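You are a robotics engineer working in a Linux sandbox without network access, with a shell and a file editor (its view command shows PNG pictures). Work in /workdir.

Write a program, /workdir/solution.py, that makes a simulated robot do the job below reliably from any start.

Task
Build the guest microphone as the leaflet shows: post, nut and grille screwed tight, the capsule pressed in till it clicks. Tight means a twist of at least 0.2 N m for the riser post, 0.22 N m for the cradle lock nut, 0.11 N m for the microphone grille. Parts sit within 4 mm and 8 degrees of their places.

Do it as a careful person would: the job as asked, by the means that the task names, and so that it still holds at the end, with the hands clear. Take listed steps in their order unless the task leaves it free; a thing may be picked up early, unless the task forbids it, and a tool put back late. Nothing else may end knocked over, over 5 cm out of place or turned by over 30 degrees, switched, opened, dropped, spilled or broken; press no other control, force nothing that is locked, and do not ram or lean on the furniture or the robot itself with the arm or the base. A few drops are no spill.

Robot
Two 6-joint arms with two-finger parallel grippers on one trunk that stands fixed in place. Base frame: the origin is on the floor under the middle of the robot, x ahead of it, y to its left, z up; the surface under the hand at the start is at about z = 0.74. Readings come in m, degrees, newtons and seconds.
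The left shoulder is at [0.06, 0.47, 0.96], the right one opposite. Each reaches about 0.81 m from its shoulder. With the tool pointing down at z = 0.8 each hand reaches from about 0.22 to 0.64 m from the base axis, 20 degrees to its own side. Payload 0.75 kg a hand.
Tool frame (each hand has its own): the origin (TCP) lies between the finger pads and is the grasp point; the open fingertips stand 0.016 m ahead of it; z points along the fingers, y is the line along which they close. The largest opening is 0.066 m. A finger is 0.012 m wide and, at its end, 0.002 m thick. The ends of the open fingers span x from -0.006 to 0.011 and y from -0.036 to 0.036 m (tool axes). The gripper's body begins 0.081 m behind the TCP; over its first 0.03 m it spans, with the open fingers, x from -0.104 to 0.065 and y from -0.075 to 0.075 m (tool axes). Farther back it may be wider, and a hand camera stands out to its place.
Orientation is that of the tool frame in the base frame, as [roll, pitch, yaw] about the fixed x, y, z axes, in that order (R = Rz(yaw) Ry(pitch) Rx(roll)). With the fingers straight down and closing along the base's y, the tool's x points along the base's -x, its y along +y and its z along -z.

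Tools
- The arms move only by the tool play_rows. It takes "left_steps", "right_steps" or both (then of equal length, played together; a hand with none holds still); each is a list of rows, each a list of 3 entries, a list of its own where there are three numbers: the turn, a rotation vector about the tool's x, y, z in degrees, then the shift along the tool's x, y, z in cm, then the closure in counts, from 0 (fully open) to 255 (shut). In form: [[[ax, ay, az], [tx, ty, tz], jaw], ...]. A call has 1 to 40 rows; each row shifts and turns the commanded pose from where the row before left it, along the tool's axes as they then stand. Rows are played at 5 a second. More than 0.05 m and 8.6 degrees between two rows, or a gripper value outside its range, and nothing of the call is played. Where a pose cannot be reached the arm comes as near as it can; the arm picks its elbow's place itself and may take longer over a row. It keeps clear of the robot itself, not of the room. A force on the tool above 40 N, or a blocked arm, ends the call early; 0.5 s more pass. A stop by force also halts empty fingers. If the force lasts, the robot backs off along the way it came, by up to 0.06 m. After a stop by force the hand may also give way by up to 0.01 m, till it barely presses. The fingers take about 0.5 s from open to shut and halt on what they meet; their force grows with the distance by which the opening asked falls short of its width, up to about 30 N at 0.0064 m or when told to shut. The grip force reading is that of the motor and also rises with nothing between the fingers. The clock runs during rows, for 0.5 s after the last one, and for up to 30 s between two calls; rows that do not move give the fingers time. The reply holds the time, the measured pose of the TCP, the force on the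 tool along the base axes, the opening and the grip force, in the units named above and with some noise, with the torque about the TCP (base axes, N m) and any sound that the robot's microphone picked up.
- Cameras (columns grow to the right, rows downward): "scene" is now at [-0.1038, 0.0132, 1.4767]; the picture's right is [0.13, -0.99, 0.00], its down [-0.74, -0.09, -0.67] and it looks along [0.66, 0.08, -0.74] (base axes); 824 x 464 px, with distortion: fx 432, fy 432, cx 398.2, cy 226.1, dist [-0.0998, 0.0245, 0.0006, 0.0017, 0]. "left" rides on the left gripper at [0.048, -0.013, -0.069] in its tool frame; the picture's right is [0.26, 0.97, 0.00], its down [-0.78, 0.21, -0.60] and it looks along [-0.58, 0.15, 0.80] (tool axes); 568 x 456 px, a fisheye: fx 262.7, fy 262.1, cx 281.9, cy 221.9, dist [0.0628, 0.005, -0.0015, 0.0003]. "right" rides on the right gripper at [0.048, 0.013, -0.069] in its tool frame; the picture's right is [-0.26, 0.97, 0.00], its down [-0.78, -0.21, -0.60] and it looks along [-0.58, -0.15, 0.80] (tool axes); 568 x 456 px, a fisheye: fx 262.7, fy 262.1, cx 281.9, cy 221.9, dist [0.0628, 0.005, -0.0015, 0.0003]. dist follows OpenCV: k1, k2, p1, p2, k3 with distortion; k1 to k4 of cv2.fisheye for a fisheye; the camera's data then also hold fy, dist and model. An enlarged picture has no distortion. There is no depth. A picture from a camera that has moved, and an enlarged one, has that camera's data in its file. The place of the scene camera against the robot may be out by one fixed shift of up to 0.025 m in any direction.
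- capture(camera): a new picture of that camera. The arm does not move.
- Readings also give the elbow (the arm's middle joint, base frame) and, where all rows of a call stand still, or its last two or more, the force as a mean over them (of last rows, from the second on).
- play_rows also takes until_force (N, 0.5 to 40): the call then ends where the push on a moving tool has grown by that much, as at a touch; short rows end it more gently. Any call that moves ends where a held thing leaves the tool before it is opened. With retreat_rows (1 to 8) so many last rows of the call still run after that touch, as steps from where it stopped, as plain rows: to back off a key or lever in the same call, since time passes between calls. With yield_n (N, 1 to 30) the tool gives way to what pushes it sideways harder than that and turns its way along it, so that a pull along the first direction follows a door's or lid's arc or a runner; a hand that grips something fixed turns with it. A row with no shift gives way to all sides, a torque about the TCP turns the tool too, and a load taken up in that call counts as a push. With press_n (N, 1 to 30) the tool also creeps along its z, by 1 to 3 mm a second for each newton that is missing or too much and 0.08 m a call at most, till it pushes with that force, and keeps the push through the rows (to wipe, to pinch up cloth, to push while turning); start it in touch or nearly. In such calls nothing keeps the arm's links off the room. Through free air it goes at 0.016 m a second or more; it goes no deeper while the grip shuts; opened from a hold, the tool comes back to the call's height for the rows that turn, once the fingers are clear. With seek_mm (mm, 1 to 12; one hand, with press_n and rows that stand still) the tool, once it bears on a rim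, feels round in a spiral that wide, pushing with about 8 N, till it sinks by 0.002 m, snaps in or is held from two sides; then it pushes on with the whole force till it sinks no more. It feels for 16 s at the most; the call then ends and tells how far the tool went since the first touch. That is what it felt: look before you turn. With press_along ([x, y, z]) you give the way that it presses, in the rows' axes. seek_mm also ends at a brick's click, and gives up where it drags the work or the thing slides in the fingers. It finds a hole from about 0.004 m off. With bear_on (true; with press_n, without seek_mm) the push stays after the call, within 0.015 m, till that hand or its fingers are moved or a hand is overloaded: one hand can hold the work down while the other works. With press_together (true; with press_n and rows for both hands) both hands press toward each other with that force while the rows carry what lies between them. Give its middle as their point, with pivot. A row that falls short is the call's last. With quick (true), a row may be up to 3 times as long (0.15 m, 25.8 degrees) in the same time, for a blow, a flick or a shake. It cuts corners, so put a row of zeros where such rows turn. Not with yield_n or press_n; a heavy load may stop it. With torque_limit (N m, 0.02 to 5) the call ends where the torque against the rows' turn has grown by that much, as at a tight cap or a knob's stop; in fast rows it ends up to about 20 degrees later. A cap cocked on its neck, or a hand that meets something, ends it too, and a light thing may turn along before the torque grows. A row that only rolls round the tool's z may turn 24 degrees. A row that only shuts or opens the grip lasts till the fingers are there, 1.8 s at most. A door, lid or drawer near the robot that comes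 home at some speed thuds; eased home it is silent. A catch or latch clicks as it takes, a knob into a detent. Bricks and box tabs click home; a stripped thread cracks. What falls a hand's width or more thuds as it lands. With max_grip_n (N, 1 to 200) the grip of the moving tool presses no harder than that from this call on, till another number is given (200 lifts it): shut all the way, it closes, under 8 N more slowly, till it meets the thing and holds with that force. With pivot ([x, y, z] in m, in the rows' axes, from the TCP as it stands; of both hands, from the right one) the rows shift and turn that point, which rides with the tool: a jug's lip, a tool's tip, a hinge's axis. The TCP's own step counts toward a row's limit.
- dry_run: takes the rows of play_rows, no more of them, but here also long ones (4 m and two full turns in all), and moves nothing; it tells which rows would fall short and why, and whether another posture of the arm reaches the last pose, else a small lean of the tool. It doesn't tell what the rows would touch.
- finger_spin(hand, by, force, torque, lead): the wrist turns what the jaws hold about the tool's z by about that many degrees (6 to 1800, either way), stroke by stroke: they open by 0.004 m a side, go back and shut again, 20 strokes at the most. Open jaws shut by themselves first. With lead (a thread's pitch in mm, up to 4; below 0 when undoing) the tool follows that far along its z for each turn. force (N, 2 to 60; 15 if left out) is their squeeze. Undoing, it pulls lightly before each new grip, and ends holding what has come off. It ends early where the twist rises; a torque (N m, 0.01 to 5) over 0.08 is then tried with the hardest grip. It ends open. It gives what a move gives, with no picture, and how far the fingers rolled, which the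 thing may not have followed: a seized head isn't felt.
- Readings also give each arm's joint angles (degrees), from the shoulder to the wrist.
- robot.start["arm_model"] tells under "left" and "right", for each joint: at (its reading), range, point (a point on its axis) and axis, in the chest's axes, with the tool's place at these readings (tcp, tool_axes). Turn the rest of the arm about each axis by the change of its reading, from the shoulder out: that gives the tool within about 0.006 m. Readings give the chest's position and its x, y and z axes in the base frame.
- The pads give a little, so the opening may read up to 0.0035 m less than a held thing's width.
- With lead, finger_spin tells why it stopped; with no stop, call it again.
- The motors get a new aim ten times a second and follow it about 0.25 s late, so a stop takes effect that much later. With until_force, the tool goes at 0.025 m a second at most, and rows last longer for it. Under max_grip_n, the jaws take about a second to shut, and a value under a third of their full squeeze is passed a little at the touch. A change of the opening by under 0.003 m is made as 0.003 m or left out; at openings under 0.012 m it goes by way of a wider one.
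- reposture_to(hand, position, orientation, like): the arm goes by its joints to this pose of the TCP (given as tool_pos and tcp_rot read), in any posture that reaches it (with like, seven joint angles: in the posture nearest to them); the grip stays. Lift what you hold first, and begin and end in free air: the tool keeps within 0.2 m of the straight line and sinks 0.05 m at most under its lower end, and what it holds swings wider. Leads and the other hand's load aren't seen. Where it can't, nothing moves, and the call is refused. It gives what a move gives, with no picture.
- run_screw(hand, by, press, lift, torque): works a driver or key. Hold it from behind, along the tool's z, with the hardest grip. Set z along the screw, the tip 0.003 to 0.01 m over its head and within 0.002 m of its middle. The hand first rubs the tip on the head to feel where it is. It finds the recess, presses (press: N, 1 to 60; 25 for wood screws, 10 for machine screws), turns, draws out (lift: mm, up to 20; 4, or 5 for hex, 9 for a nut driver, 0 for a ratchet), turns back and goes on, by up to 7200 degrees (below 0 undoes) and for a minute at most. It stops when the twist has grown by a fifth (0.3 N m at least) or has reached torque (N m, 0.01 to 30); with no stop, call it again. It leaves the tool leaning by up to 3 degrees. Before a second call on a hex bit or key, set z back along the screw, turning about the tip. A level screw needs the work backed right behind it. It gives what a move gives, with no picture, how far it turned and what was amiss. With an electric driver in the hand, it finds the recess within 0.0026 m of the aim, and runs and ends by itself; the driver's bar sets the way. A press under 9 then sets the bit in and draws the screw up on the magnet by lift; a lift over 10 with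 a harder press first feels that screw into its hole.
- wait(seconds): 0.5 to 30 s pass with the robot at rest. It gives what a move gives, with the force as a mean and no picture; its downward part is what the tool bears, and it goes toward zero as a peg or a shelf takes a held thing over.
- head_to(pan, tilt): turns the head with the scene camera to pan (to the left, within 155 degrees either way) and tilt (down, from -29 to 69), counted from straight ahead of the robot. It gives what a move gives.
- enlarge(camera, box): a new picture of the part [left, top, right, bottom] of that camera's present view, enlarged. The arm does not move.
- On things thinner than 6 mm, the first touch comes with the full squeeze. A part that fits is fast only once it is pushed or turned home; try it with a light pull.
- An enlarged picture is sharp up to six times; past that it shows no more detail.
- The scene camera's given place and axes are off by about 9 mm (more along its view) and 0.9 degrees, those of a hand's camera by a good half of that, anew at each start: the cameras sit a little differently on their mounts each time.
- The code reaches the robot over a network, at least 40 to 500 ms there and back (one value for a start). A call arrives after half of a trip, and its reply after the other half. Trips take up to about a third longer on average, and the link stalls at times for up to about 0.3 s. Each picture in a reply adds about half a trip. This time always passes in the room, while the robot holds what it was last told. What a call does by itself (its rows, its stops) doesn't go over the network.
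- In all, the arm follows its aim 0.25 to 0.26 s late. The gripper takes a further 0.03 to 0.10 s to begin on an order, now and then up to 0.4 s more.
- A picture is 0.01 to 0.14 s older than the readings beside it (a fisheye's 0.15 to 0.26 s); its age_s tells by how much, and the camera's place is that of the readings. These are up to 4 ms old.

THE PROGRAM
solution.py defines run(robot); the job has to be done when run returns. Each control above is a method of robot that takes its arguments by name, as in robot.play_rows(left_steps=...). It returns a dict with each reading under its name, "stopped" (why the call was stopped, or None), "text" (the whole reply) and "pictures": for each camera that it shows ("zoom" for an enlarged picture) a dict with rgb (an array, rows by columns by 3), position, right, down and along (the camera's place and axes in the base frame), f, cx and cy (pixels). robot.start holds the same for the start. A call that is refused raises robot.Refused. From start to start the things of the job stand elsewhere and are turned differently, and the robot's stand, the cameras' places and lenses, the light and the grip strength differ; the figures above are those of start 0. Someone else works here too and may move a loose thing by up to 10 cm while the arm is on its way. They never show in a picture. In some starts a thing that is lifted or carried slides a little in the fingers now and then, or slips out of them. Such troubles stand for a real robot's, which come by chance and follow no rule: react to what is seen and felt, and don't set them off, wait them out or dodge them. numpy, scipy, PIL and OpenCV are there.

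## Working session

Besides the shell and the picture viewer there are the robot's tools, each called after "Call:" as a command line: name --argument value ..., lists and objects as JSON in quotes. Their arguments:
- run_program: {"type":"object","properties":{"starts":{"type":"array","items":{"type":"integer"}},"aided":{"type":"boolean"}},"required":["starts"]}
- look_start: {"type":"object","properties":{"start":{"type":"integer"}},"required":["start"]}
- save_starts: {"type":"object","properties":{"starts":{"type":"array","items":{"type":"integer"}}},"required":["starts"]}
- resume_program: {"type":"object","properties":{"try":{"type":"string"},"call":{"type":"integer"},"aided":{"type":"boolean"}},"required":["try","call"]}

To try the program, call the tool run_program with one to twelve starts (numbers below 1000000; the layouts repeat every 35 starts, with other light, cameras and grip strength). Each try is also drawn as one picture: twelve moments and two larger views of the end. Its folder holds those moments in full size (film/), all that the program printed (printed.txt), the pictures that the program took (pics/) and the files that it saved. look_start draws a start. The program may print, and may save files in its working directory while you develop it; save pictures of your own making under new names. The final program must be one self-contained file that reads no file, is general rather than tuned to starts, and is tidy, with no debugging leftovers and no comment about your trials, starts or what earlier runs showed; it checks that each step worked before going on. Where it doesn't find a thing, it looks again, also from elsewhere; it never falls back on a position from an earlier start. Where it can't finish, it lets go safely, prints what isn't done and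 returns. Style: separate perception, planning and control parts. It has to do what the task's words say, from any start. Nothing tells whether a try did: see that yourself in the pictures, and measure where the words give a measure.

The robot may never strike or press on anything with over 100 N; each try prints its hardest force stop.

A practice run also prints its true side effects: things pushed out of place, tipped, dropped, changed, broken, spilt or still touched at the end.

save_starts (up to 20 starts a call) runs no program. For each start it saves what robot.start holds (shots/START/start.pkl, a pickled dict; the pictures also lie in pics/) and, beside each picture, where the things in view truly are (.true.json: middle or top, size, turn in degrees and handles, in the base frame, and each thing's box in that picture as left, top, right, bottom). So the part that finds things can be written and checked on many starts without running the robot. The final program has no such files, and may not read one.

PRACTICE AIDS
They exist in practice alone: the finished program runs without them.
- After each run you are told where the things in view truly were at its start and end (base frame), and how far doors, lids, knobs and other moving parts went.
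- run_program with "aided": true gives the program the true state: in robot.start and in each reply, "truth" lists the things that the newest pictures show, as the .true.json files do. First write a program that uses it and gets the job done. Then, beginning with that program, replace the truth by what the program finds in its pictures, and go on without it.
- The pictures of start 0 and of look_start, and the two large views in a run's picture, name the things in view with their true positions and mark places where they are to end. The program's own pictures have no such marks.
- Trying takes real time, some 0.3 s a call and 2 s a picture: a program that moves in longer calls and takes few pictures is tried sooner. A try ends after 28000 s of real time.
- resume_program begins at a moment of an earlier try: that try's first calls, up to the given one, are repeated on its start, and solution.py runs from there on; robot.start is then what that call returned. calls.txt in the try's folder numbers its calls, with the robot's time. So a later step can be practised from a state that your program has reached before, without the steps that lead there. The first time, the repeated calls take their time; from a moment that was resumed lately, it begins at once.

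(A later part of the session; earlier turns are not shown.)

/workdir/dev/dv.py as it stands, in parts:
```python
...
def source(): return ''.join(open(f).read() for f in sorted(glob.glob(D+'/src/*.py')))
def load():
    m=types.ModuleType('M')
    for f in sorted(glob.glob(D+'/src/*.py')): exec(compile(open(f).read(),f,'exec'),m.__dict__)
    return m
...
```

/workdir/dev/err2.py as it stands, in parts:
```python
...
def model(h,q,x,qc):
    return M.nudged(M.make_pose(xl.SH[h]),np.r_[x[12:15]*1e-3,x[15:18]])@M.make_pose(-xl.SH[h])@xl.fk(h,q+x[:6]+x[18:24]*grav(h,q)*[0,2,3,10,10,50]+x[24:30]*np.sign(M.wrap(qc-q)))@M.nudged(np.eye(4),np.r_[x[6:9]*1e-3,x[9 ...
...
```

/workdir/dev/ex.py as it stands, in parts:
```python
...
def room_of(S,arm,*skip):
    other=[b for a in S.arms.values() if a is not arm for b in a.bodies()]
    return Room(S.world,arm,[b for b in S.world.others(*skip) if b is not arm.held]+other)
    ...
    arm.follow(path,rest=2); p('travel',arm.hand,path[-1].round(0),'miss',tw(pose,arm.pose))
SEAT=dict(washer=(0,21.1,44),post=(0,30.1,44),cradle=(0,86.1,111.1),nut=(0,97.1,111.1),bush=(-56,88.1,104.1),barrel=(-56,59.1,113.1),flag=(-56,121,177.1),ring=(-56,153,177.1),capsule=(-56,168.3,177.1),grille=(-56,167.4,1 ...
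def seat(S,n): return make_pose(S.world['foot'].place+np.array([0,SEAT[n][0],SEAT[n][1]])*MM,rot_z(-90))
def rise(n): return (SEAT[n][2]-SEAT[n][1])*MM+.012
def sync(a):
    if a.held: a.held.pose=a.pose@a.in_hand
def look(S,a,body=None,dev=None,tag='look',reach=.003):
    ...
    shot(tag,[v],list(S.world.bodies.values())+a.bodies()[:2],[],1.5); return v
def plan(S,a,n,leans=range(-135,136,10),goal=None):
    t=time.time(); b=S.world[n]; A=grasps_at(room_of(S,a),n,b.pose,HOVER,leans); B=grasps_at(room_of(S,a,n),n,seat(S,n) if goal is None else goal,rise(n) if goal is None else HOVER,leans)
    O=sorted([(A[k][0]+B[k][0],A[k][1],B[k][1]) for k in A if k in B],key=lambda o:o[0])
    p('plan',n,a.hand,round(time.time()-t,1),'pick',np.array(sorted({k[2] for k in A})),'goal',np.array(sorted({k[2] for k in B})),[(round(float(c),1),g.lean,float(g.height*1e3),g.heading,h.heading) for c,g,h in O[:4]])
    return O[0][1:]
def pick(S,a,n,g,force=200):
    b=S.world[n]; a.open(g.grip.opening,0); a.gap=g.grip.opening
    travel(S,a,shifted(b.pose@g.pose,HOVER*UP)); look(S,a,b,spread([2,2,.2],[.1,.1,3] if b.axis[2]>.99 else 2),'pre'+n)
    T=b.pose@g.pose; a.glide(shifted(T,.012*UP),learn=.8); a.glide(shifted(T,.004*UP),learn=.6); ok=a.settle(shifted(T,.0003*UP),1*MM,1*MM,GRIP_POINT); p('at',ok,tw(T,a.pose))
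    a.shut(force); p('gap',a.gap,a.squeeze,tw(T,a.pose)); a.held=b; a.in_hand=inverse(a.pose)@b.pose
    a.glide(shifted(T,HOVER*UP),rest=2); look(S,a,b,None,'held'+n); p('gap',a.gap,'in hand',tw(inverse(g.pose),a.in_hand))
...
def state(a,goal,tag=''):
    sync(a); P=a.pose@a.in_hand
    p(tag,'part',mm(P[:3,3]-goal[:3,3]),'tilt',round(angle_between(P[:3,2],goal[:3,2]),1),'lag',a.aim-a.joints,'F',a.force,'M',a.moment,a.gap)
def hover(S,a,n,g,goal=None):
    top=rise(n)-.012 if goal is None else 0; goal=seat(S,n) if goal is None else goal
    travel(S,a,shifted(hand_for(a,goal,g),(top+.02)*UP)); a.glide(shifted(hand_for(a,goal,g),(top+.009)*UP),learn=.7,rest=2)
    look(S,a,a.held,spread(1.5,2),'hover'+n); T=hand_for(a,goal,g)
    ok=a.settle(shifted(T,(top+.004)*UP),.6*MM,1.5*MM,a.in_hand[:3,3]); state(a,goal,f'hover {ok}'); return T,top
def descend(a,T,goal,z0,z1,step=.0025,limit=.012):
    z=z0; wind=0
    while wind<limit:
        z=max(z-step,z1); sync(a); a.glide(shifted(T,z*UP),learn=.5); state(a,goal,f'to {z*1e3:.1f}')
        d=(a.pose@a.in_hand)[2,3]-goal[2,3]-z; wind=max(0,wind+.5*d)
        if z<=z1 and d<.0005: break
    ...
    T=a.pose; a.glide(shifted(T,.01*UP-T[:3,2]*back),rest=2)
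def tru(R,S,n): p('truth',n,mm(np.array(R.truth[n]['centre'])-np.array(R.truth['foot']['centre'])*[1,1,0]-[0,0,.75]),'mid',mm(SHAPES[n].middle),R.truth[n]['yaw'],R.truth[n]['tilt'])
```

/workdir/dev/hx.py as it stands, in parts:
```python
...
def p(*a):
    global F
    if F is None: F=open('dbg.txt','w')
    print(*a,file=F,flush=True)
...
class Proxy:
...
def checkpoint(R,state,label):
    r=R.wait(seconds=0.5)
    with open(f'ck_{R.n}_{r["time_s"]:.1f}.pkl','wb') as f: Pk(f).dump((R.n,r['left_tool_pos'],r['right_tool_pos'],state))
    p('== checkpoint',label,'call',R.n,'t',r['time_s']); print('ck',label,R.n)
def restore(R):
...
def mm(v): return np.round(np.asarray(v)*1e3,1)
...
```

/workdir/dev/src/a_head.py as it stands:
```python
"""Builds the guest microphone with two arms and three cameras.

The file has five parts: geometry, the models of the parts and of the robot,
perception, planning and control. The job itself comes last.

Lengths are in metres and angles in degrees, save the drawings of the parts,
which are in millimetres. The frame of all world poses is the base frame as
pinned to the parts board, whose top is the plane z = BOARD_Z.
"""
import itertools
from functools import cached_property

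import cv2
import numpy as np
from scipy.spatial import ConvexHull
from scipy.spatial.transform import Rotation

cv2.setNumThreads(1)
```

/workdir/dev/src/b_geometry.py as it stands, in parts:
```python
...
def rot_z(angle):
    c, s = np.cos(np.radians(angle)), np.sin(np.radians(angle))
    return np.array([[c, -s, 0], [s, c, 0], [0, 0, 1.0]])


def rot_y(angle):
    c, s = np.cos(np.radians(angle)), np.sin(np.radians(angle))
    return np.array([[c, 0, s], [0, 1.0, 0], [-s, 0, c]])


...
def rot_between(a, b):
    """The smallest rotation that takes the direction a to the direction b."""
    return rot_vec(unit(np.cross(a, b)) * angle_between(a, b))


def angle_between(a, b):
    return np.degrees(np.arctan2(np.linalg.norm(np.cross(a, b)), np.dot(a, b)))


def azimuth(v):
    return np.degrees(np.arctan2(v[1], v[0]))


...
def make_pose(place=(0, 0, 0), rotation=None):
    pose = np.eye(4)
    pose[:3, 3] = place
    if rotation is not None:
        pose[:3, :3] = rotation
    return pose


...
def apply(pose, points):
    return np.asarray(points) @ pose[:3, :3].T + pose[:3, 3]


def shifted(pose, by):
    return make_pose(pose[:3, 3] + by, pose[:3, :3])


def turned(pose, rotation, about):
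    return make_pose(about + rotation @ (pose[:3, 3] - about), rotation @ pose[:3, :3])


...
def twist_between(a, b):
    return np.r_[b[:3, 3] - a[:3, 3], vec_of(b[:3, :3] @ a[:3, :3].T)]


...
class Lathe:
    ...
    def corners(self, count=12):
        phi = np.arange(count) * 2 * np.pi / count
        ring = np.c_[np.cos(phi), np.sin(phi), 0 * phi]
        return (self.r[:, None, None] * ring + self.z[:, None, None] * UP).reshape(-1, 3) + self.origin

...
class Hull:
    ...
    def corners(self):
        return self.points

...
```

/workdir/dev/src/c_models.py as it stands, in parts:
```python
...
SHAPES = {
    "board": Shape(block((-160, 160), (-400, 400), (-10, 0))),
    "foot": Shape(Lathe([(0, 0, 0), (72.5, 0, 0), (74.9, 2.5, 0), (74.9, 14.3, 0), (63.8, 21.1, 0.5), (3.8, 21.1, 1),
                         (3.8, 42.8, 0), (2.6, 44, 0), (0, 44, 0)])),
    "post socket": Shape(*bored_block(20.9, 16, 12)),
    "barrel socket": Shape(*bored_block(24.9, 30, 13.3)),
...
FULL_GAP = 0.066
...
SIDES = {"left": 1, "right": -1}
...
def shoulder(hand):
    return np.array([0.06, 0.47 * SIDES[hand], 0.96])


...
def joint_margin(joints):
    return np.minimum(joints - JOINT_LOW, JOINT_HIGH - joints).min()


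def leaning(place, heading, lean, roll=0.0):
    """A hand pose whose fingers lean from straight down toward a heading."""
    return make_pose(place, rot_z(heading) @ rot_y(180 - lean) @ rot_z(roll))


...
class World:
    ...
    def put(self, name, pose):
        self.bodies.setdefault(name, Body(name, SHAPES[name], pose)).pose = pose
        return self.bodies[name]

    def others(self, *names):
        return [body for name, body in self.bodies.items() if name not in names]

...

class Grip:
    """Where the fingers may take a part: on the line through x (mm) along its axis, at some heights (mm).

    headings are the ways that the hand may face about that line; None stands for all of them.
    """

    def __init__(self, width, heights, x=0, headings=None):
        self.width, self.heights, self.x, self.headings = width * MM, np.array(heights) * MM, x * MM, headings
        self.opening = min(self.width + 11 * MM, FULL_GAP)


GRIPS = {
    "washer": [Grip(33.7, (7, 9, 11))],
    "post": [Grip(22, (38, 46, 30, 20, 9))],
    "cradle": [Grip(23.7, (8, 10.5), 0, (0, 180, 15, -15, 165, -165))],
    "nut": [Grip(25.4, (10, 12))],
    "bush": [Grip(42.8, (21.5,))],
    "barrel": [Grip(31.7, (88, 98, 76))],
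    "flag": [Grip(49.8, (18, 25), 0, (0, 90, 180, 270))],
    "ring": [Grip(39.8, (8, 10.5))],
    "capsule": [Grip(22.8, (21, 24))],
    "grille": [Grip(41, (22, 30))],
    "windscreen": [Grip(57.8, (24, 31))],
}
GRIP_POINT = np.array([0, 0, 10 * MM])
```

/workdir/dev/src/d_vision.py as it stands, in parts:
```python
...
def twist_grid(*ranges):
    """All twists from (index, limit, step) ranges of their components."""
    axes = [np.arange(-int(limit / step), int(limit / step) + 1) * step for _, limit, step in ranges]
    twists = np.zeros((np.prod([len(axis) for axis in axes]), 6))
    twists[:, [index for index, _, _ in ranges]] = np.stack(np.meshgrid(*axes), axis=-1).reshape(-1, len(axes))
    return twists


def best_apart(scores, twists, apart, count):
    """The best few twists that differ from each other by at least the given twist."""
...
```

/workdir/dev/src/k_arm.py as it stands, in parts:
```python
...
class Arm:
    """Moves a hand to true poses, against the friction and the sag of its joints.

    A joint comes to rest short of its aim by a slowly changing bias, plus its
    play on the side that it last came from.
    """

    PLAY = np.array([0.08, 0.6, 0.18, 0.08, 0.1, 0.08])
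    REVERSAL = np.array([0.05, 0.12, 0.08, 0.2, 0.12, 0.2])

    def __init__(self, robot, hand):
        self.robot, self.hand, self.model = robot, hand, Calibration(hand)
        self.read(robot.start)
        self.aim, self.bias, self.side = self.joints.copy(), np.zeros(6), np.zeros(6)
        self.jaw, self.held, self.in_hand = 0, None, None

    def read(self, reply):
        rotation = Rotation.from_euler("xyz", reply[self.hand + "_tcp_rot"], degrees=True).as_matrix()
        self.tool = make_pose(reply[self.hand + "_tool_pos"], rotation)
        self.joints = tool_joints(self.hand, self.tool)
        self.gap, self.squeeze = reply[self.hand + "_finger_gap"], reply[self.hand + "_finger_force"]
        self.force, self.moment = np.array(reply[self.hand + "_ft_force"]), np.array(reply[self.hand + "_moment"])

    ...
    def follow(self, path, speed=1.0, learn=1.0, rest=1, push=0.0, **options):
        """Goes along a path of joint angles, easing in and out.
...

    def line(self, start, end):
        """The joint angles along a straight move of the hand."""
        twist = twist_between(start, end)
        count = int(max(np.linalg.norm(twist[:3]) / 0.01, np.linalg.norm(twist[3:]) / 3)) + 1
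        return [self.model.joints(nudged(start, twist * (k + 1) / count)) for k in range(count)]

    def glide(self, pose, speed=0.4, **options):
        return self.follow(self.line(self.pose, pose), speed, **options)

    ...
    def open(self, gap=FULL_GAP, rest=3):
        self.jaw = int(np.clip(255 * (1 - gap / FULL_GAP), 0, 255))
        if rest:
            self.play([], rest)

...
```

View /workdir/dev/v/a.png

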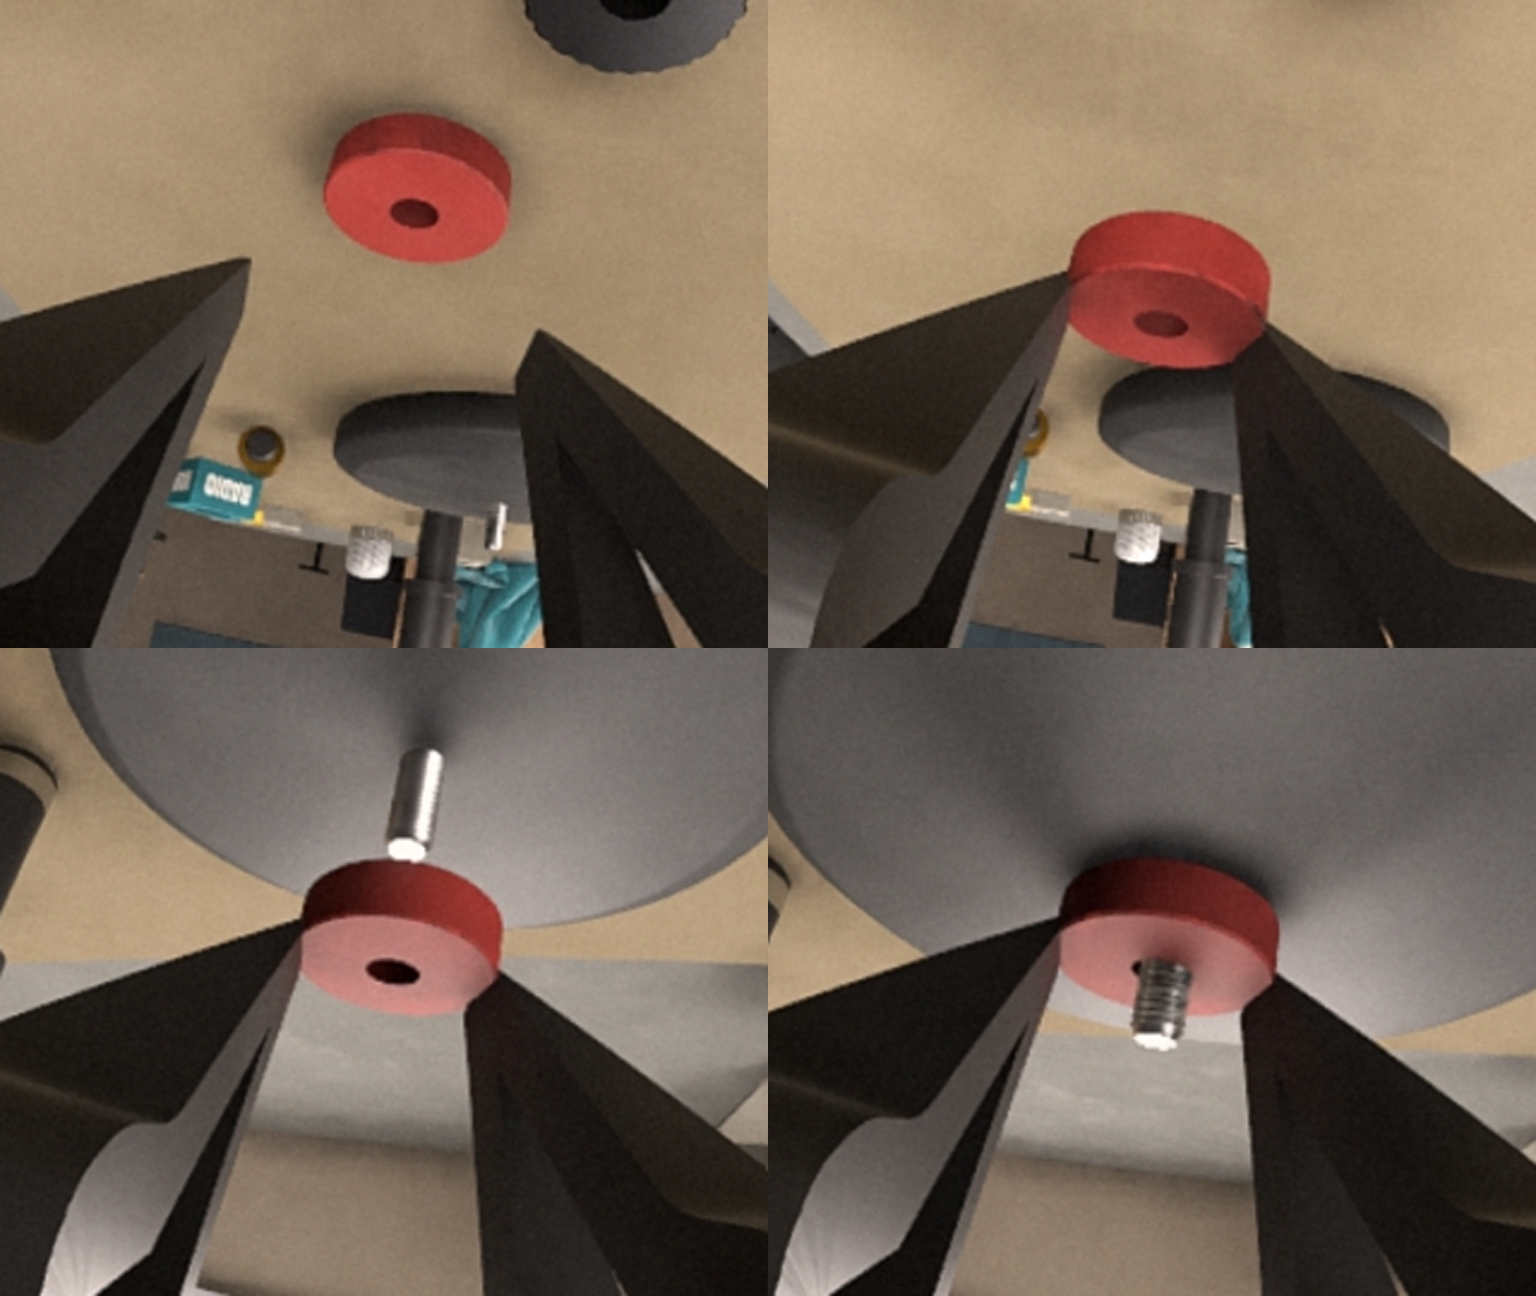

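```bash
cd /workdir
cd dev; export OPENBLAS_NUM_THREADS=1; python - <<'E'
s=open('src/c_models.py').read()
i=s.index('class Grip:')
s=s[:i]+'''class Grip:
    """Where the fingers may take a part: on the line through x (mm) along its axis, at some heights (mm).

    The first height is the best. headings are the ways that the hand may face
    about that line, by default all. A makeshift grip only serves to move the part.
    """

    def __init__(self, width, heights, x=0, headings=range(0, 360, 12), makeshift=False):
        self.width, self.heights, self.x = width * MM, np.array(heights) * MM, x * MM
        self.headings, self.makeshift = headings, makeshift


GRIPS = {
    "washer": [Grip(33.7, (7, 9, 11))],
    "post": [Grip(22, (38, 46, 30)), Grip(22, (20, 9), makeshift=True), Grip(7.4, (66,), makeshift=True)],
    "cradle": [Grip(23.7, (8, 10.5), 0, (0, 180, 15, -15, 165, -165))],
    "nut": [Grip(25.4, (10, 12))],
    "bush": [Grip(42.8, (21.5,))],
    "barrel": [Grip(31.7, (88, 98, 76))],
    "flag": [Grip(49.8, (18, 25), 0, (0, 90, 180, 270))],
    "ring": [Grip(39.8, (8, 10.5))],
    "capsule": [Grip(22.8, (21, 24))],
    "grille": [Grip(41, (22, 30))],
    "windscreen": [Grip(57.8, (24, 31))],
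}
GRIP_POINT = np.array([0, 0, 10 * MM])


@cache
def resting_poses(name):
    """The poses in which a part rests on the plane z = 0, the upright one first."""
    shape = SHAPES[name]
    section = np.unique(shape.corners[:, 1:].round(5), axis=0)
    hull, poses = ConvexHull(section), []
    for (first, last), (y, z, offset) in zip(hull.simplices, hull.equations):
        along = (section[[first, last]] - shape.middle[1:]) @ [-z, y]
        if y > -1e-6 and along.min() < -3 * MM < 3 * MM < along.max():
            tip = rot_y(angle_between([0, y, z], -UP)) @ rot_z(-90 if y > 1e-6 else 0)
            middle = tip @ shape.middle
            poses.append(make_pose([-middle[0], -middle[1], -offset], tip))
    return sorted(poses, key=lambda pose: -pose[2, 2])
'''
open('src/c_models.py','w').write(s)
s=open('src/a_head.py').read()
s=s.replace("import itertools\nfrom functools import cached_property\n","import heapq\nimport itertools\nfrom functools import cache, cached_property\n")
open('src/a_head.py','w').write(s)
E
cat > src/i_grasps.py <<'E'


# =============================================================================
# Planning: grasps and regrasps
# =============================================================================

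HOVER = 0.035
LEANS = range(-155, 156, 10)


class Grasp:
    """One way to hold a part at a stand: the hand's pose in the part's frame, its opening and its cost."""

    def __init__(self, stand, arm, grip, pose, opening, cost):
        self.stand, self.arm, self.grip, self.pose, self.opening, self.cost = stand, arm, grip, pose, opening, cost


class Stand:
    """A pose of a part, which the hand comes down to from rise above, and the grasps that it allows."""

    def __init__(self, rooms, name, pose, rise=HOVER, cost=0.0, final=False):
        self.rooms, self.name, self.pose, self.rise, self.cost, self.final = rooms, name, pose, rise, cost, final
        self.known = {}

    def grasp(self, hand, kind):
        """The cheapest grasp of a kind, or None."""
        if (hand, kind) not in self.known:
            self.known[hand, kind] = self.best_grasp(self.rooms[hand], *kind)
        return self.known[hand, kind]

    def best_grasp(self, room, grip, rank, lean, headings):
        if self.final and grip.makeshift:
            return None
        options = []
        for heading in headings:
            pose = grasp_pose(grip, rank, lean, heading)
            hand = self.pose @ pose
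            if hand[2, 2] < -0.15 and abs(hand[2, 1]) < 0.4:
                stops = reachable(room.arm, hand, self.rise)
                if stops:
                    margin = min(joint_margin(joints) for joints in stops)
                    options.append((6 / (margin + 2) + 6 * hand[2, 1] ** 2 + 0.15 * rank + 0.5 * grip.makeshift,
                                    stops, pose))
        best = None
        for cost, stops, pose in sorted(options, key=lambda option: option[0]):
            if best and best.cost < cost + 0.35:
                break
            for spare, extra in ((11 * MM, 0), (6 * MM, 1)):
                opening, clearance = min(grip.width + spare, FULL_GAP), 0.015
                for joints in stops:
                    if clearance > 2 * MM:
                        clearance = room.clearance(joints, opening, clearance)
                if clearance > 2 * MM:
                    total = cost + extra + 4 * MM / clearance
                    if not best or total < best.cost:
                        best = Grasp(self, room.arm, grip, pose, opening, total)
                if clearance > 2 * MM or clearance < -3 * MM:
                    break
        return best


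@cache
def grasp_pose(grip, rank, lean, heading):
    return leaning([grip.x, 0, grip.heights[rank]], heading, lean) @ make_pose(-GRIP_POINT)


def grasp_kinds(name):
    """The grasps of a part, grouped into those that its symmetry makes alike."""
    return [(grip, rank, lean, headings) for grip in GRIPS[name] for rank in range(len(grip.heights)) for lean in LEANS
            for headings in ([(each,) for each in grip.headings] if name == "cradle" else [grip.headings])]


def reachable(arm, pose, rise):
    """The joint angles at a pose and above it, if the arm can come straight down to it."""
    stops = []
    for share in (0, 1, 0.4):
        stops.append(arm.model.joints(shifted(pose, share * rise * UP)))
        if joint_margin(stops[-1]) < 2 or abs(stops[-1] - stops[0]).max() > 50:
            return None
    return stops


def free_spots(world, name, hand, count):
    """Places on the board with room about them, at an easy reach of a hand."""
    grid = twist_grid((0, 0.11, 0.015), (1, 0.35, 0.015))[:, :3] + world["board"].place
    cloud = np.vstack([apply(body.pose, body.shape.cloud[::3]) for body in world.others("board", name)])
    room = cKDTree(cloud[:, :2]).query(grid[:, :2])[0] - SHAPES[name].radius
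    reach = np.linalg.norm((grid - shoulder(hand))[:, :2], axis=1)
    scores = np.where(room > 8 * MM, 1 + np.minimum(room, 0.05) / 0.05 - ((reach - 0.43) / 0.2) ** 2, 0)
    return grid[best_apart(scores, grid, 0.07, count)]


def side_stands(world, rooms, name):
    """Stands at which a part may be set down to take it anew."""
    stands = []
    for hand in SIDES:
        for spot in free_spots(world, name, hand, 2):
            for rest in resting_poses(name):
                upright, lying = rest[2, 2] > 0.99, abs(rest[2, 2]) < 0.5
                yaws = range(0, 360, 60) if lying or name == "cradle" else (0, 45) if name == "flag" else (0,)
                for yaw in yaws if upright or lying else ():
                    pose = make_pose(spot, rot_z(azimuth(spot - shoulder(hand)) + yaw)) @ rest
                    stands.append(Stand({hand: rooms[hand]} if lying else rooms, name, pose, cost=2.0 + 0.5 * lying))
    return stands


def plan_move(start, goals, sides):
    """The first move of the cheapest way from a stand to one of the goals: the grasps at its two ends."""
    kinds, order = grasp_kinds(start.name), itertools.count()
    queue, done = [(0.0, next(order), 0.0, start, None, None)], set()
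    while queue:
        _, _, spent, stand, target, first = heapq.heappop(queue)
        if target is None:
            if stand.final:
                return first
            if stand not in done:
                done.add(stand)
                for target in (*goals, *sides):
                    ahead = spent + target.cost + (1 if target.final else 2.5)
                    heapq.heappush(queue, (ahead, next(order), spent, stand, target, first))
        elif target not in done:
            move = cheapest_move(stand, target, kinds)
            if move:
                spent += move[0].cost + move[1].cost + target.cost
                heapq.heappush(queue, (spent + 1.5 * (not target.final), next(order), spent, target, None, first or move))
    return None


def cheapest_move(source, target, kinds):
    """The cheapest grasp that two stands share, as it is at each."""
    lead = target if target.final else source
    best, least = None, np.inf
    options = [(lead.grasp(hand, kind), hand, kind) for hand in SIDES if hand in source.rooms and hand in target.rooms
               for kind in kinds]
    for grasp, hand, kind in sorted((option for option in options if option[0]), key=lambda option: option[0].cost):
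        if grasp.cost + 0.7 > least:
            break
        move = source.grasp(hand, kind), target.grasp(hand, kind)
        if all(move) and move[0].cost + move[1].cost < least:
            best, least = move, move[0].cost + move[1].cost
    return best
E
sed -i 's/from scipy.spatial import ConvexHull/from scipy.spatial import ConvexHull, cKDTree/' src/a_head.py
python - <<'E'
s=open('/workdir/dev/src/k_arm.py').read()
s=s.replace('''    REVERSAL =''','''    STIFFNESS = np.array([43, 280, 227, 10.4, 37, 10.4])
    REVERSAL =''')
s=s.replace('''    def line(self''','''    def effort(self, force, torque=(0, 0, 0), point=None):
        """By how much the aims must lead the joints for the hand to exert a force at a point, and a torque."""
        pose = self.pose
        point = pose[:3, 3] if point is None else point
        twists = np.array([twist_between(pose, self.model.pose(self.joints + step)) for step in 0.01 * np.eye(6)])
        turns = twists[:, 3:] / 0.01
        shifts = np.degrees(twists[:, :3] / 0.01) + np.cross(turns, point - pose[:3, 3])
        return np.degrees((shifts @ force + turns @ torque) / self.STIFFNESS)

    def line(self''')
open('/workdir/dev/src/k_arm.py','w').write(s)
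s=open('/workdir/dev/ex.py').read()
i=s.index('def plan('); j=s.index('def pick(')
s=s[:i]+'''def plan(S,n,goals=None,sides=True):
    t=time.time(); W=S.world; rooms={h:room_of(S,a,n) for h,a in S.arms.items()}
    start=Stand({h:room_of(S,a) for h,a in S.arms.items()},n,W[n].pose)
    goals=[Stand(rooms,n,P,rise(n),c,True) for P,c in goals or [(seat(S,n),0)]]
    g,h=plan_move(start,goals,side_stands(W,rooms,n) if sides else [])
    T=h.stand.pose@h.pose
    p('plan',n,g.arm.hand,round(time.time()-t,1),'final',h.stand.final,mm(h.stand.pose[:3,3]),h.stand.pose[:3,2],'cost',round(g.cost,1),round(h.cost,1),'lean',round(angle_between(g.pose[:3,2],-UP)),'cam',round(T[2,0],1),'at',mm(apply(g.pose,GRIP_POINT)),g.arm.model.joints(T).round(0))
    return g,h
'''+s[j:]
s=s.replace('g.grip.opening','g.opening')
open('/workdir/dev/ex.py','w').write(s)
E
cat > t7.py <<'E'
from ex import *
import hx; hx.F=sys.stdout
for n in GRIPS: print(n,[(round(angle_between(P[:3,2],UP)),round(float(P[2,3])*1e3,1),round(float(apply(P,SHAPES[n].corners)[:,2].min()*1e3),1)) for P in resting_poses(n)])
st=pickle.load(open('../shots/1/start.pkl','rb'))
class RR(Proxy):
    def __init__(s): s.start=dict(time_s=165.2,left_tool_pos=[.3,.42,1.07],right_tool_pos=[.3,-.42,1.07])
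S=restore(RR())
for n in SEAT:
    try: plan(S,n)
    except TypeError: print(n,'none')
    S.world.put(n,seat(S,n))
E
python t7.py
```

```text
washer [(0, -0.0, 0.0), (90, 16.9, 0.0), (180, 9.0, -0.0)]
post [(0, -0.0, 0.0), (90, 11.0, 0.0)]
cradle [(0, -0.0, 0.0), (90, 22.4, -0.0), (180, 18.0, -0.0)]
nut [(0, -0.0, 0.0), (180, 13.0, -0.0)]
bush [(0, -0.0, 0.0), (69, 14.2, 0.0), (180, 25.0, -0.0)]
barrel [(0, -0.0, 0.0), (180, 118.0, -0.0)]
flag [(0, -0.0, 0.0), (90, 24.9, 0.0), (180, 32.0, 0.0)]
ring [(0, -0.0, 0.0), (90, 19.9, 0.0), (180, 11.0, -0.0)]
capsule [(0, -0.0, 0.0), (90, 11.4, 0.0), (180, 29.0, 0.0)]
grille [(0, -0.0, 0.0), (90, 20.8, 0.0)]
windscreen [(0, -0.0, 0.0), (90, 28.9, 0.0), (170, 50.9, 0.0)]
restored /workdir/runs/009_start1/ck_129_165.2.pkl 19.68070120701999
plan washer left 1.2 final True [493.3 -12.3 771.1] [0. 0. 1.] cost 1.3 1.6 lean 35 cam 0.6 at [ 0.  0. 11.] [-50.  53.  64.  21.  33. 141.]
plan post left 1.5 final False [335.1  99.5 761. ] [0.33 0.95 0.  ] cost 2.1 1.7 lean 95 cam 0.1 at [0. 0. 9.] [-54.  37.  93.   8.  49.  46.]
plan cradle left 0.2 final True [493.3 -12.3 836.1] [0. 0. 1.] cost 1.2 1.1 lean 45 cam 0.7 at [ 0.   0.  10.5] [ -39.   46.   69.  -48.   36. -115.]
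plan nut left 1.1 final True [493.3 -12.3 847.1] [0. 0. 1.] cost 1.1 1.0 lean 55 cam -0.8 at [ 0.  0. 12.] [-37.  46.  73. -72.  36.  90.]
plan bush left 0.6 final True [493.3 -68.3 838.1] [0. 0. 1.] cost 1.0 1.2 lean 55 cam -0.8 at [ 0.   0.  21.5] [-41.  53.  59. -62.  35.  75.]
plan barrel right 1.0 final True [493.3 -68.3 809.1] [0. 0. 1.] cost 0.9 0.5 lean 65 cam -0.9 at [ 0.  0. 88.] [  28.   34.   94.   93.   43. -119.]
plan flag right 0.2 final True [493.3 -68.3 871. ] [0. 0. 1.] cost 0.9 0.5 lean 35 cam -0.6 at [ 0.  0. 18.] [ 51.  37.  72. -34.  51.  70.]
plan ring right 1.1 final True [493.3 -68.3 903. ] [0. 0. 1.] cost 1.1 1.4 lean 15 cam 0.3 at [ 0.   0.  10.5] [ 38.  46.  45.  12.  78. 128.]
plan capsule right 0.7 final True [493.3 -68.3 918.3] [0. 0. 1.] cost 1.0 0.9 lean 35 cam 0.6 at [ 0.  0. 21.] [  50.   32.   72.  -29.   53. -121.]
plan grille right 0.8 final True [493.3 -68.3 917.4] [0. 0. 1.] cost 0.9 0.5 lean 55 cam 0.8 at [ 0.  0. 22.] [27. 34. 79. 62. 54. 86.]
plan windscreen left 0.4 final True [493.3 -68.3 922. ] [0. 0. 1.] cost 1.5 0.6 lean 65 cam -0.9 at [ 0.  0. 24.] [-40.  45.  63. -74.  36.  85.]
```

```bash
cd /workdir; python - <<'E'
s=open('dev/src/c_models.py').read()
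s=s.replace("along.min() < -3 * MM < 3 * MM < along.max():","along.min() < -MM < MM < along.max() and np.ptp(along) > 5.5 * MM:")
s=s.replace("(63.8, 21.1, 0.5), (3.8, 21.1, 1),","(63.8, 21.1, 0.5), (3.8, 23.8, 1),")
open('dev/src/c_models.py','w').write(s)
s=open('dev/ex.py').read()
i=s.index('def descend('); j=s.index('def tru(')
s=s[:i]+'''def descend(a,T,goal,z0,z1,step=.003,limit=5):
    z=z0
    for i in range(40):
        z=max(z-step,z1); a.glide(shifted(T,z*UP),learn=.5); state(a,goal,f'to {z*1e3:.1f}')
        d=(a.pose@a.in_hand)[2,3]-goal[2,3]-z
        if a.force[2]>limit or z<=z1 and d<.0005: break
def release(S,a,g,back=.04):
    sync(a); a.bias=a.bias0.copy(); a.follow([a.joints],learn=0); a.open(g.opening); a.held=None
    T=a.pose; a.glide(shifted(T,.015*UP-T[:3,2]*back),rest=2)
def carry(S,n,force=200,goals=None,sides=True):
    g,h=plan(S,n,goals,sides); a=g.arm; pick(S,a,n,g,force); T,top=hover(S,a,n,h,h.stand); a.bias0=a.bias.copy()
    descend(a,T,h.stand.pose,top+.004,-.004); return a,h
def turn(S,a,n,by,goal,down=2.,steps=1,speed=.7):
    """turn the held part about the goal's axis, pressing lightly"""
    for k in range(steps):
        P=a.pose@a.in_hand; T=shifted(a.pose,(goal[:3,3]-P[:3,3])*[1,1,0]); T=turned(T,rot_between(P[:3,2],UP),P[:3,3])
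        m=max(1,int(abs(by)/steps/4)); path=[a.model.joints(turned(T,rot_z(by/steps*(i+1)/m),goal[:3,3])) for i in range(m)]
        if min(joint_margin(q) for q in path)<0: p('limit'); return False
        a.bias=a.bias0.copy(); a.follow(path,speed,learn=0,push=a.effort(-down*UP,point=P[:3,3]),rest=2)
        state(a,goal,f'turn yaw {azimuth((a.pose@a.in_hand)[:3,0]):.1f}')
    return True
'''+s[j:]
s=s.replace('''def hover(S,a,n,g,goal=None):
    top=rise(n)-.012 if goal is None else 0; goal=seat(S,n) if goal is None else goal
''','''def hover(S,a,n,g,st):
    top=rise(n)-.012 if st.final else 0; goal=st.pose
''')
s=s.replace("washer=(0,21.1,44),post=(0,30.1,44),cradle=(0,86.1,111.1),nut=(0,97.1,111.1),bush=(-56,88.1,104.1),barrel=(-56,59.1,113.1),flag=(-56,121,177.1),ring=(-56,153,177.1),capsule=(-56,168.3,177.1),grille=(-56,167.4,197.3),windscreen=(-56,172,214.7)","washer=(0,23.5,44),post=(0,32.5,44),cradle=(0,88.5,113.5),nut=(0,99.5,113.5),bush=(-56,90.5,106.5),barrel=(-56,61.5,115.5),flag=(-56,123.5,179.5),ring=(-56,155.5,179.5),capsule=(-56,170.7,179.5),grille=(-56,169.8,199.7),windscreen=(-56,174,217)")
open('dev/ex.py','w').write(s)
E
cat > solution.py <<'E'
import sys; sys.path.insert(0,'/workdir/dev')
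from ex import *
def run(robot):
    R=Proxy(robot); S=restore(R); W=S.world
    R.truth['foot']=dict(centre=[.505,-.015,0])
    n='washer'; a,h=carry(S,n,12); release(S,a,h); look(S,a,W[n],tag='after'); tru(R,S,n); p(mm(W[n].place-h.stand.pose[:3,3]))
    W.built.append(n); checkpoint(R,S,n)
    n='post'
    for i in range(3):
        a,h=carry(S,n)
        if h.stand.final: break
        release(S,a,h); look(S,a,W[n],tag='after'); checkpoint(R,S,'staged')
    look(S,a,W[n],tag='on'); tru(R,S,n); S.h=h.pose,h.opening; checkpoint(R,S,'post on')
    turn(S,a,n,-30,h.stand.pose,steps=3); look(S,a,W[n],tag='on'); tru(R,S,n)
E
```

```text
(no output)
```

Call:
resume_program --try "009_start1" --call 129 --aided true

```text
start 1: the program crashed; ended at 280 s after 69 calls; force stops 0; side effects: none; picture: runs/014_start1/film.png
truly, at the start (base frame, m): red damping washer middle [0.437, 0.155, 0.754], turned -72.0 degrees; grey shock cradle middle [0.385, 0.301, 0.759], turned -90.0 degrees; red cradle bush middle [0.575, 0.292, 0.762], turned -12.0 degrees; microphone barrel middle [0.505, -0.136, 0.809], turned -90.0 degrees; teal station flag middle [0.351, -0.199, 0.766], turned 57.0 degrees; yellow marker ring middle [0.358, -0.409, 0.755], turned -116.0 degrees; foam windscreen middle [0.644, 0.12, 0.772], turned -108.0 degrees; riser post middle [0.573, 0.202, 0.761], turned -12.0 degrees; cradle lock nut middle [0.453, 0.212, 0.756], turned -151.0 degrees; microphone capsule middle [0.396, -0.055, 0.762], turned -3.0 degrees; microphone grille middle [0.481, -0.363, 0.774], turned -2.0 degrees; beige parts board middle [0.465, -0.015, 0.76], turned -90.0 degrees; cast microphone foot middle [0.505, -0.015, 0.772], turned -90.0 degrees
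truly, at the end (base frame, m): red damping washer middle [0.506, -0.015, 0.778], turned -7.0 degrees; grey shock cradle middle [0.385, 0.301, 0.759], turned -90.0 degrees; red cradle bush middle [0.575, 0.292, 0.762], turned -12.0 degrees; microphone barrel middle [0.505, -0.136, 0.809], turned -90.0 degrees; teal station flag middle [0.351, -0.199, 0.766], turned 57.0 degrees; yellow marker ring middle [0.358, -0.409, 0.755], turned -116.0 degrees; foam windscreen middle [0.644, 0.12, 0.772], turned -108.0 degrees; riser post middle [0.353, 0.14, 0.761], turned 158.0 degrees; cradle lock nut middle [0.453, 0.212, 0.756], turned -151.0 degrees; microphone capsule middle [0.396, -0.055, 0.762], turned -3.0 degrees; microphone grille middle [0.481, -0.363, 0.774], turned -2.0 degrees; beige parts board middle [0.465, -0.015, 0.76], turned -90.0 degrees; cast microphone foot middle [0.505, -0.015, 0.772], turned -90.0 degrees
ck washer 164
ck staged 189
Traceback (most recent call last):
  File "solution.py", line 10, in run
    a,h=carry(S,n)
        ~~~~~^^^^^
  File "/workdir/dev/ex.py", line 61, in carry
    g,h=plan(S,n,goals,sides); a=g.arm; pick(S,a,n,g,force); T,top=hover(S,a,n,h,h.stand); a.bias0=a.bias.copy()
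                                        ~~~~^^^^^^^^^^^^^^^
  File "/workdir/dev/ex.py", line 37, in pick
    a.glide(shifted(T,HOVER*UP),rest=2); look(S,a,b,None,'held'+n); p('gap',a.gap,'in hand',tw(inverse(g.pose),a.in_hand))
    ~~~~~~~^^^^^^^^^^^^^^^^^^^^^^^^^^^^
  File "/workdir/dev/src/k_arm.py", line 103, in glide
    return self.follow(self.line(self.pose, pose), speed, **options)
           ~~~~~~~~~~~^^^^^^^^^^^^^^^^^^^^^^^^^^^^^^^^^^^^^^^^^^^^^^
  File "/workdir/dev/src/k_arm.py", line 83, in follow
    reply = self.play(aims, rest, **options)
  File "/workdir/dev/src/k_arm.py", line 57, in play
    raise Trouble(f"the {self.hand} arm was stopped: {reply['stopped'] or 'out of reach'}")
M.Trouble: the left arm was stopped: stopped in row 6 (left hand): the held thing left the tool; the commanded pose is now the measured one
```

```bash
cd /workdir; sed 's/  */ /g; s/lag \[[^]]*\]//' runs/014_start1/dbg.txt | cut -c1-260
```

```text
restored /workdir/runs/009_start1/ck_129_165.2.pkl 0.36055512754637464
plan washer left 1.5 final True [493.3 -12.3 773.5] [0. 0. 1.] cost 1.3 1.5 lean 35 cam 0.6 at [ 0. 0. 11.] [-50. 53. 64. 20. 33. 141.]
travel left [-25. 34. 99. -51. 46. -76.] miss [-1.08 7.61 -6.17 0.9 0.78 0.52]
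locate 0.75 [ 1.1 0.61 -0.53 -0.27 0.15 0.1 ]
 washer 0.82 [-0. -0.2 0. ] tilt 0.0
at True [ 0.75 0.51 0.76 -0.14 0. 0.25]
gap 0.03 9.8 [ 1.93 -0.1 -0.14 -0.15 -0.23 0.02]
locate 0.79 [-0.04 -0.52 -0.18 0.02 0.1 -0.08]
 washer 0.85 [ 1.8 -0.6 0.3] tilt 1.0
gap 0.03 in hand [ 0.6 0.18 -0.1 -0.67 0.7 -0.45]
travel left [-51. 49. 62. 18. 39. 145.] miss [-4.94 1.89 -5.32 0.85 0.9 -0.47]
locate 0.77 [ 0.62 -0.48 0.05 0.16 0.05 0.08]
 washer 0.82 [ 0.2 0. -0.2] tilt 0.4
hover False part [-0.1 0. 23.9] tilt 0.3  F [ 2.6 -3.3 -1.8] M [0.02 0. 0.04] 0.03
to 21.5 part [ 0.7 1. 22.9] tilt 0.4  F [-1.2 2.1 0.6] M [-0.05 -0.02 0.03] 0.03
to 18.5 part [-0.4 0.4 18.7] tilt 0.2  F [-2.7 2.9 1.5] M [0.09 0.03 0.01] 0.03
to 15.5 part [-0.5 -0. 14.8] tilt 0.3  F [-2.4 3.2 1.1] M [ 0.08 0.03 -0.01] 0.0305
to 12.5 part [ 0.4 0.6 11.1] tilt 0.2  F [-1.1 2.1 1.1] M [0.03 0.12 0.03] 0.0307
to 9.5 part [0.5 0.6 9.4] tilt 0.1  F [-1.5 1.9 0.8] M [0.07 0.04 0.05] 0.0307
to 6.5 part [ 0.3 -1.1 8. ] tilt 0.2  F [-0.5 1.1 2.1] M [0.1 0. 0.04] 0.0307
to 3.5 part [ 0.6 -0.9 6.7] tilt 0.4  F [-0.5 0.2 2.8] M [0.08 0.08 0.03] 0.0307
to 0.5 part [ 0.9 -0.1 1.7] tilt 0.4  F [ 0.6 -0.4 1.5] M [0.1 0.05 0.01] 0.0307
to -2.5 part [ 0.9 -0.1 0.3] tilt 0.4  F [-2.8 3.2 4.3] M [0.02 0.03 0.01] 0.0307
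to -4.0 part [ 1.1 -0.3 0.3] tilt 0.3  F [-6.1 7.6 7.3] M [-0.07 -0.15 -0.04] 0.0307
locate 0.77 [-0.01 -0.12 0.06 -0.02 0.02 -0.01]
 washer 0.87 [0. 0. 0.3] tilt 0.6
truth washer [ 1. 0. 28.] mid [0. 0. 4.5] -7.0 0
[ 1.1 -0.3 0.7]
== checkpoint washer call 164 t 218.8
plan post left 2.3 final False [335.1 99.5 761. ] [0.33 0.95 0. ] cost 2.1 1.7 lean 95 cam 0.1 at [0. 0. 9.] [-54. 37. 93. 8. 49. 46.]
travel left [ -21. 54. 51. -8. 74. -100.] miss [ 1.04 -3.11 10.36 -0.83 -0.61 -0.67]
locate 0.73 [-0.27 0.32 -0.37 0.06 -0.06 -0.08]
 post 0.56 [ 1.7 0.3 -0. ] tilt 1.2
at True [-0.14 -0.23 -0.56 0.04 0.14 0.02]
gap 0.0199 33.0 [-0.16 -0.33 -0.26 -0.07 0.07 -0.28]
locate 0.79 [-0.12 -0.07 0.14 -0.03 -0.03 -0.14]
 post 0.73 [-0.3 0.1 -0.1] tilt 0.3
gap 0.0199 in hand [-0.43 0.32 -0.16 0.09 0.2 -0.38]
travel left [-54. 34. 93. 7. 51. 47.] miss [-0.45 -0.27 7.44 -0.81 -0.73 0.11]
locate 0.69 [ 0.3 0.04 0.26 0.16 0.02 -0.03]
 post 0.75 [ 0.1 -0. -0.1] tilt 0.5
hover True part [ 0.5 -0.1 3.9] tilt 0.1  F [ 0.9 -1.1 -1.2] M [-0.1 -0.07 -0.01] 0.0199
to 1.0 part [ 0.1 -0.5 2.6] tilt 0.2  F [ 1.9 0.1 -1.2] M [0.01 0.03 0.01] 0.0199
to -2.0 part [-0.5 -0.4 -0. ] tilt 0.1  F [-3.4 4.5 4.4] M [0.06 0.01 0.04] 0.0199
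to -4.0 part [-0.4 -0.5 -0.1] tilt 0.1  F [-4. 5.7 9.5] M [0.17 0.03 0.06] 0.0199
locate 0.66 [-0.17 -0.22 -0.04 0.04 -0.04 0.01]
 post 0.28 [ 0.2 0.4 -0.4] tilt 1.1
== checkpoint staged call 189 t 262.9
plan post left 0.9 final True [493.3 -12.3 782.5] [0. 0. 1.] cost 1.2 0.6 lean 75 cam -1.0 at [ 0. 0. 38.] [ -39. 51. 87. -139. 41. 150.]
travel left [ -40. 32. 96. -21. 55. -101.] miss [ 4.49 -2.02 6.74 -1.01 -0.79 -0.21]
locate 0.65 [-0.3 -0.15 -0.09 0.01 0.06 0.06]
 post 0.32 [-0.6 0.8 0. ] tilt 1.1
at True [-0.21 0.41 0. 0.07 0.19 0.13]
gap 0.0211 33.0 [-0.4 0.61 0.2 0.27 0.13 -0.17]
 # 198 play_rows ['stopped in row 6 (left hand): the held thing left the tool; the commanded pose is now the measured one']
```

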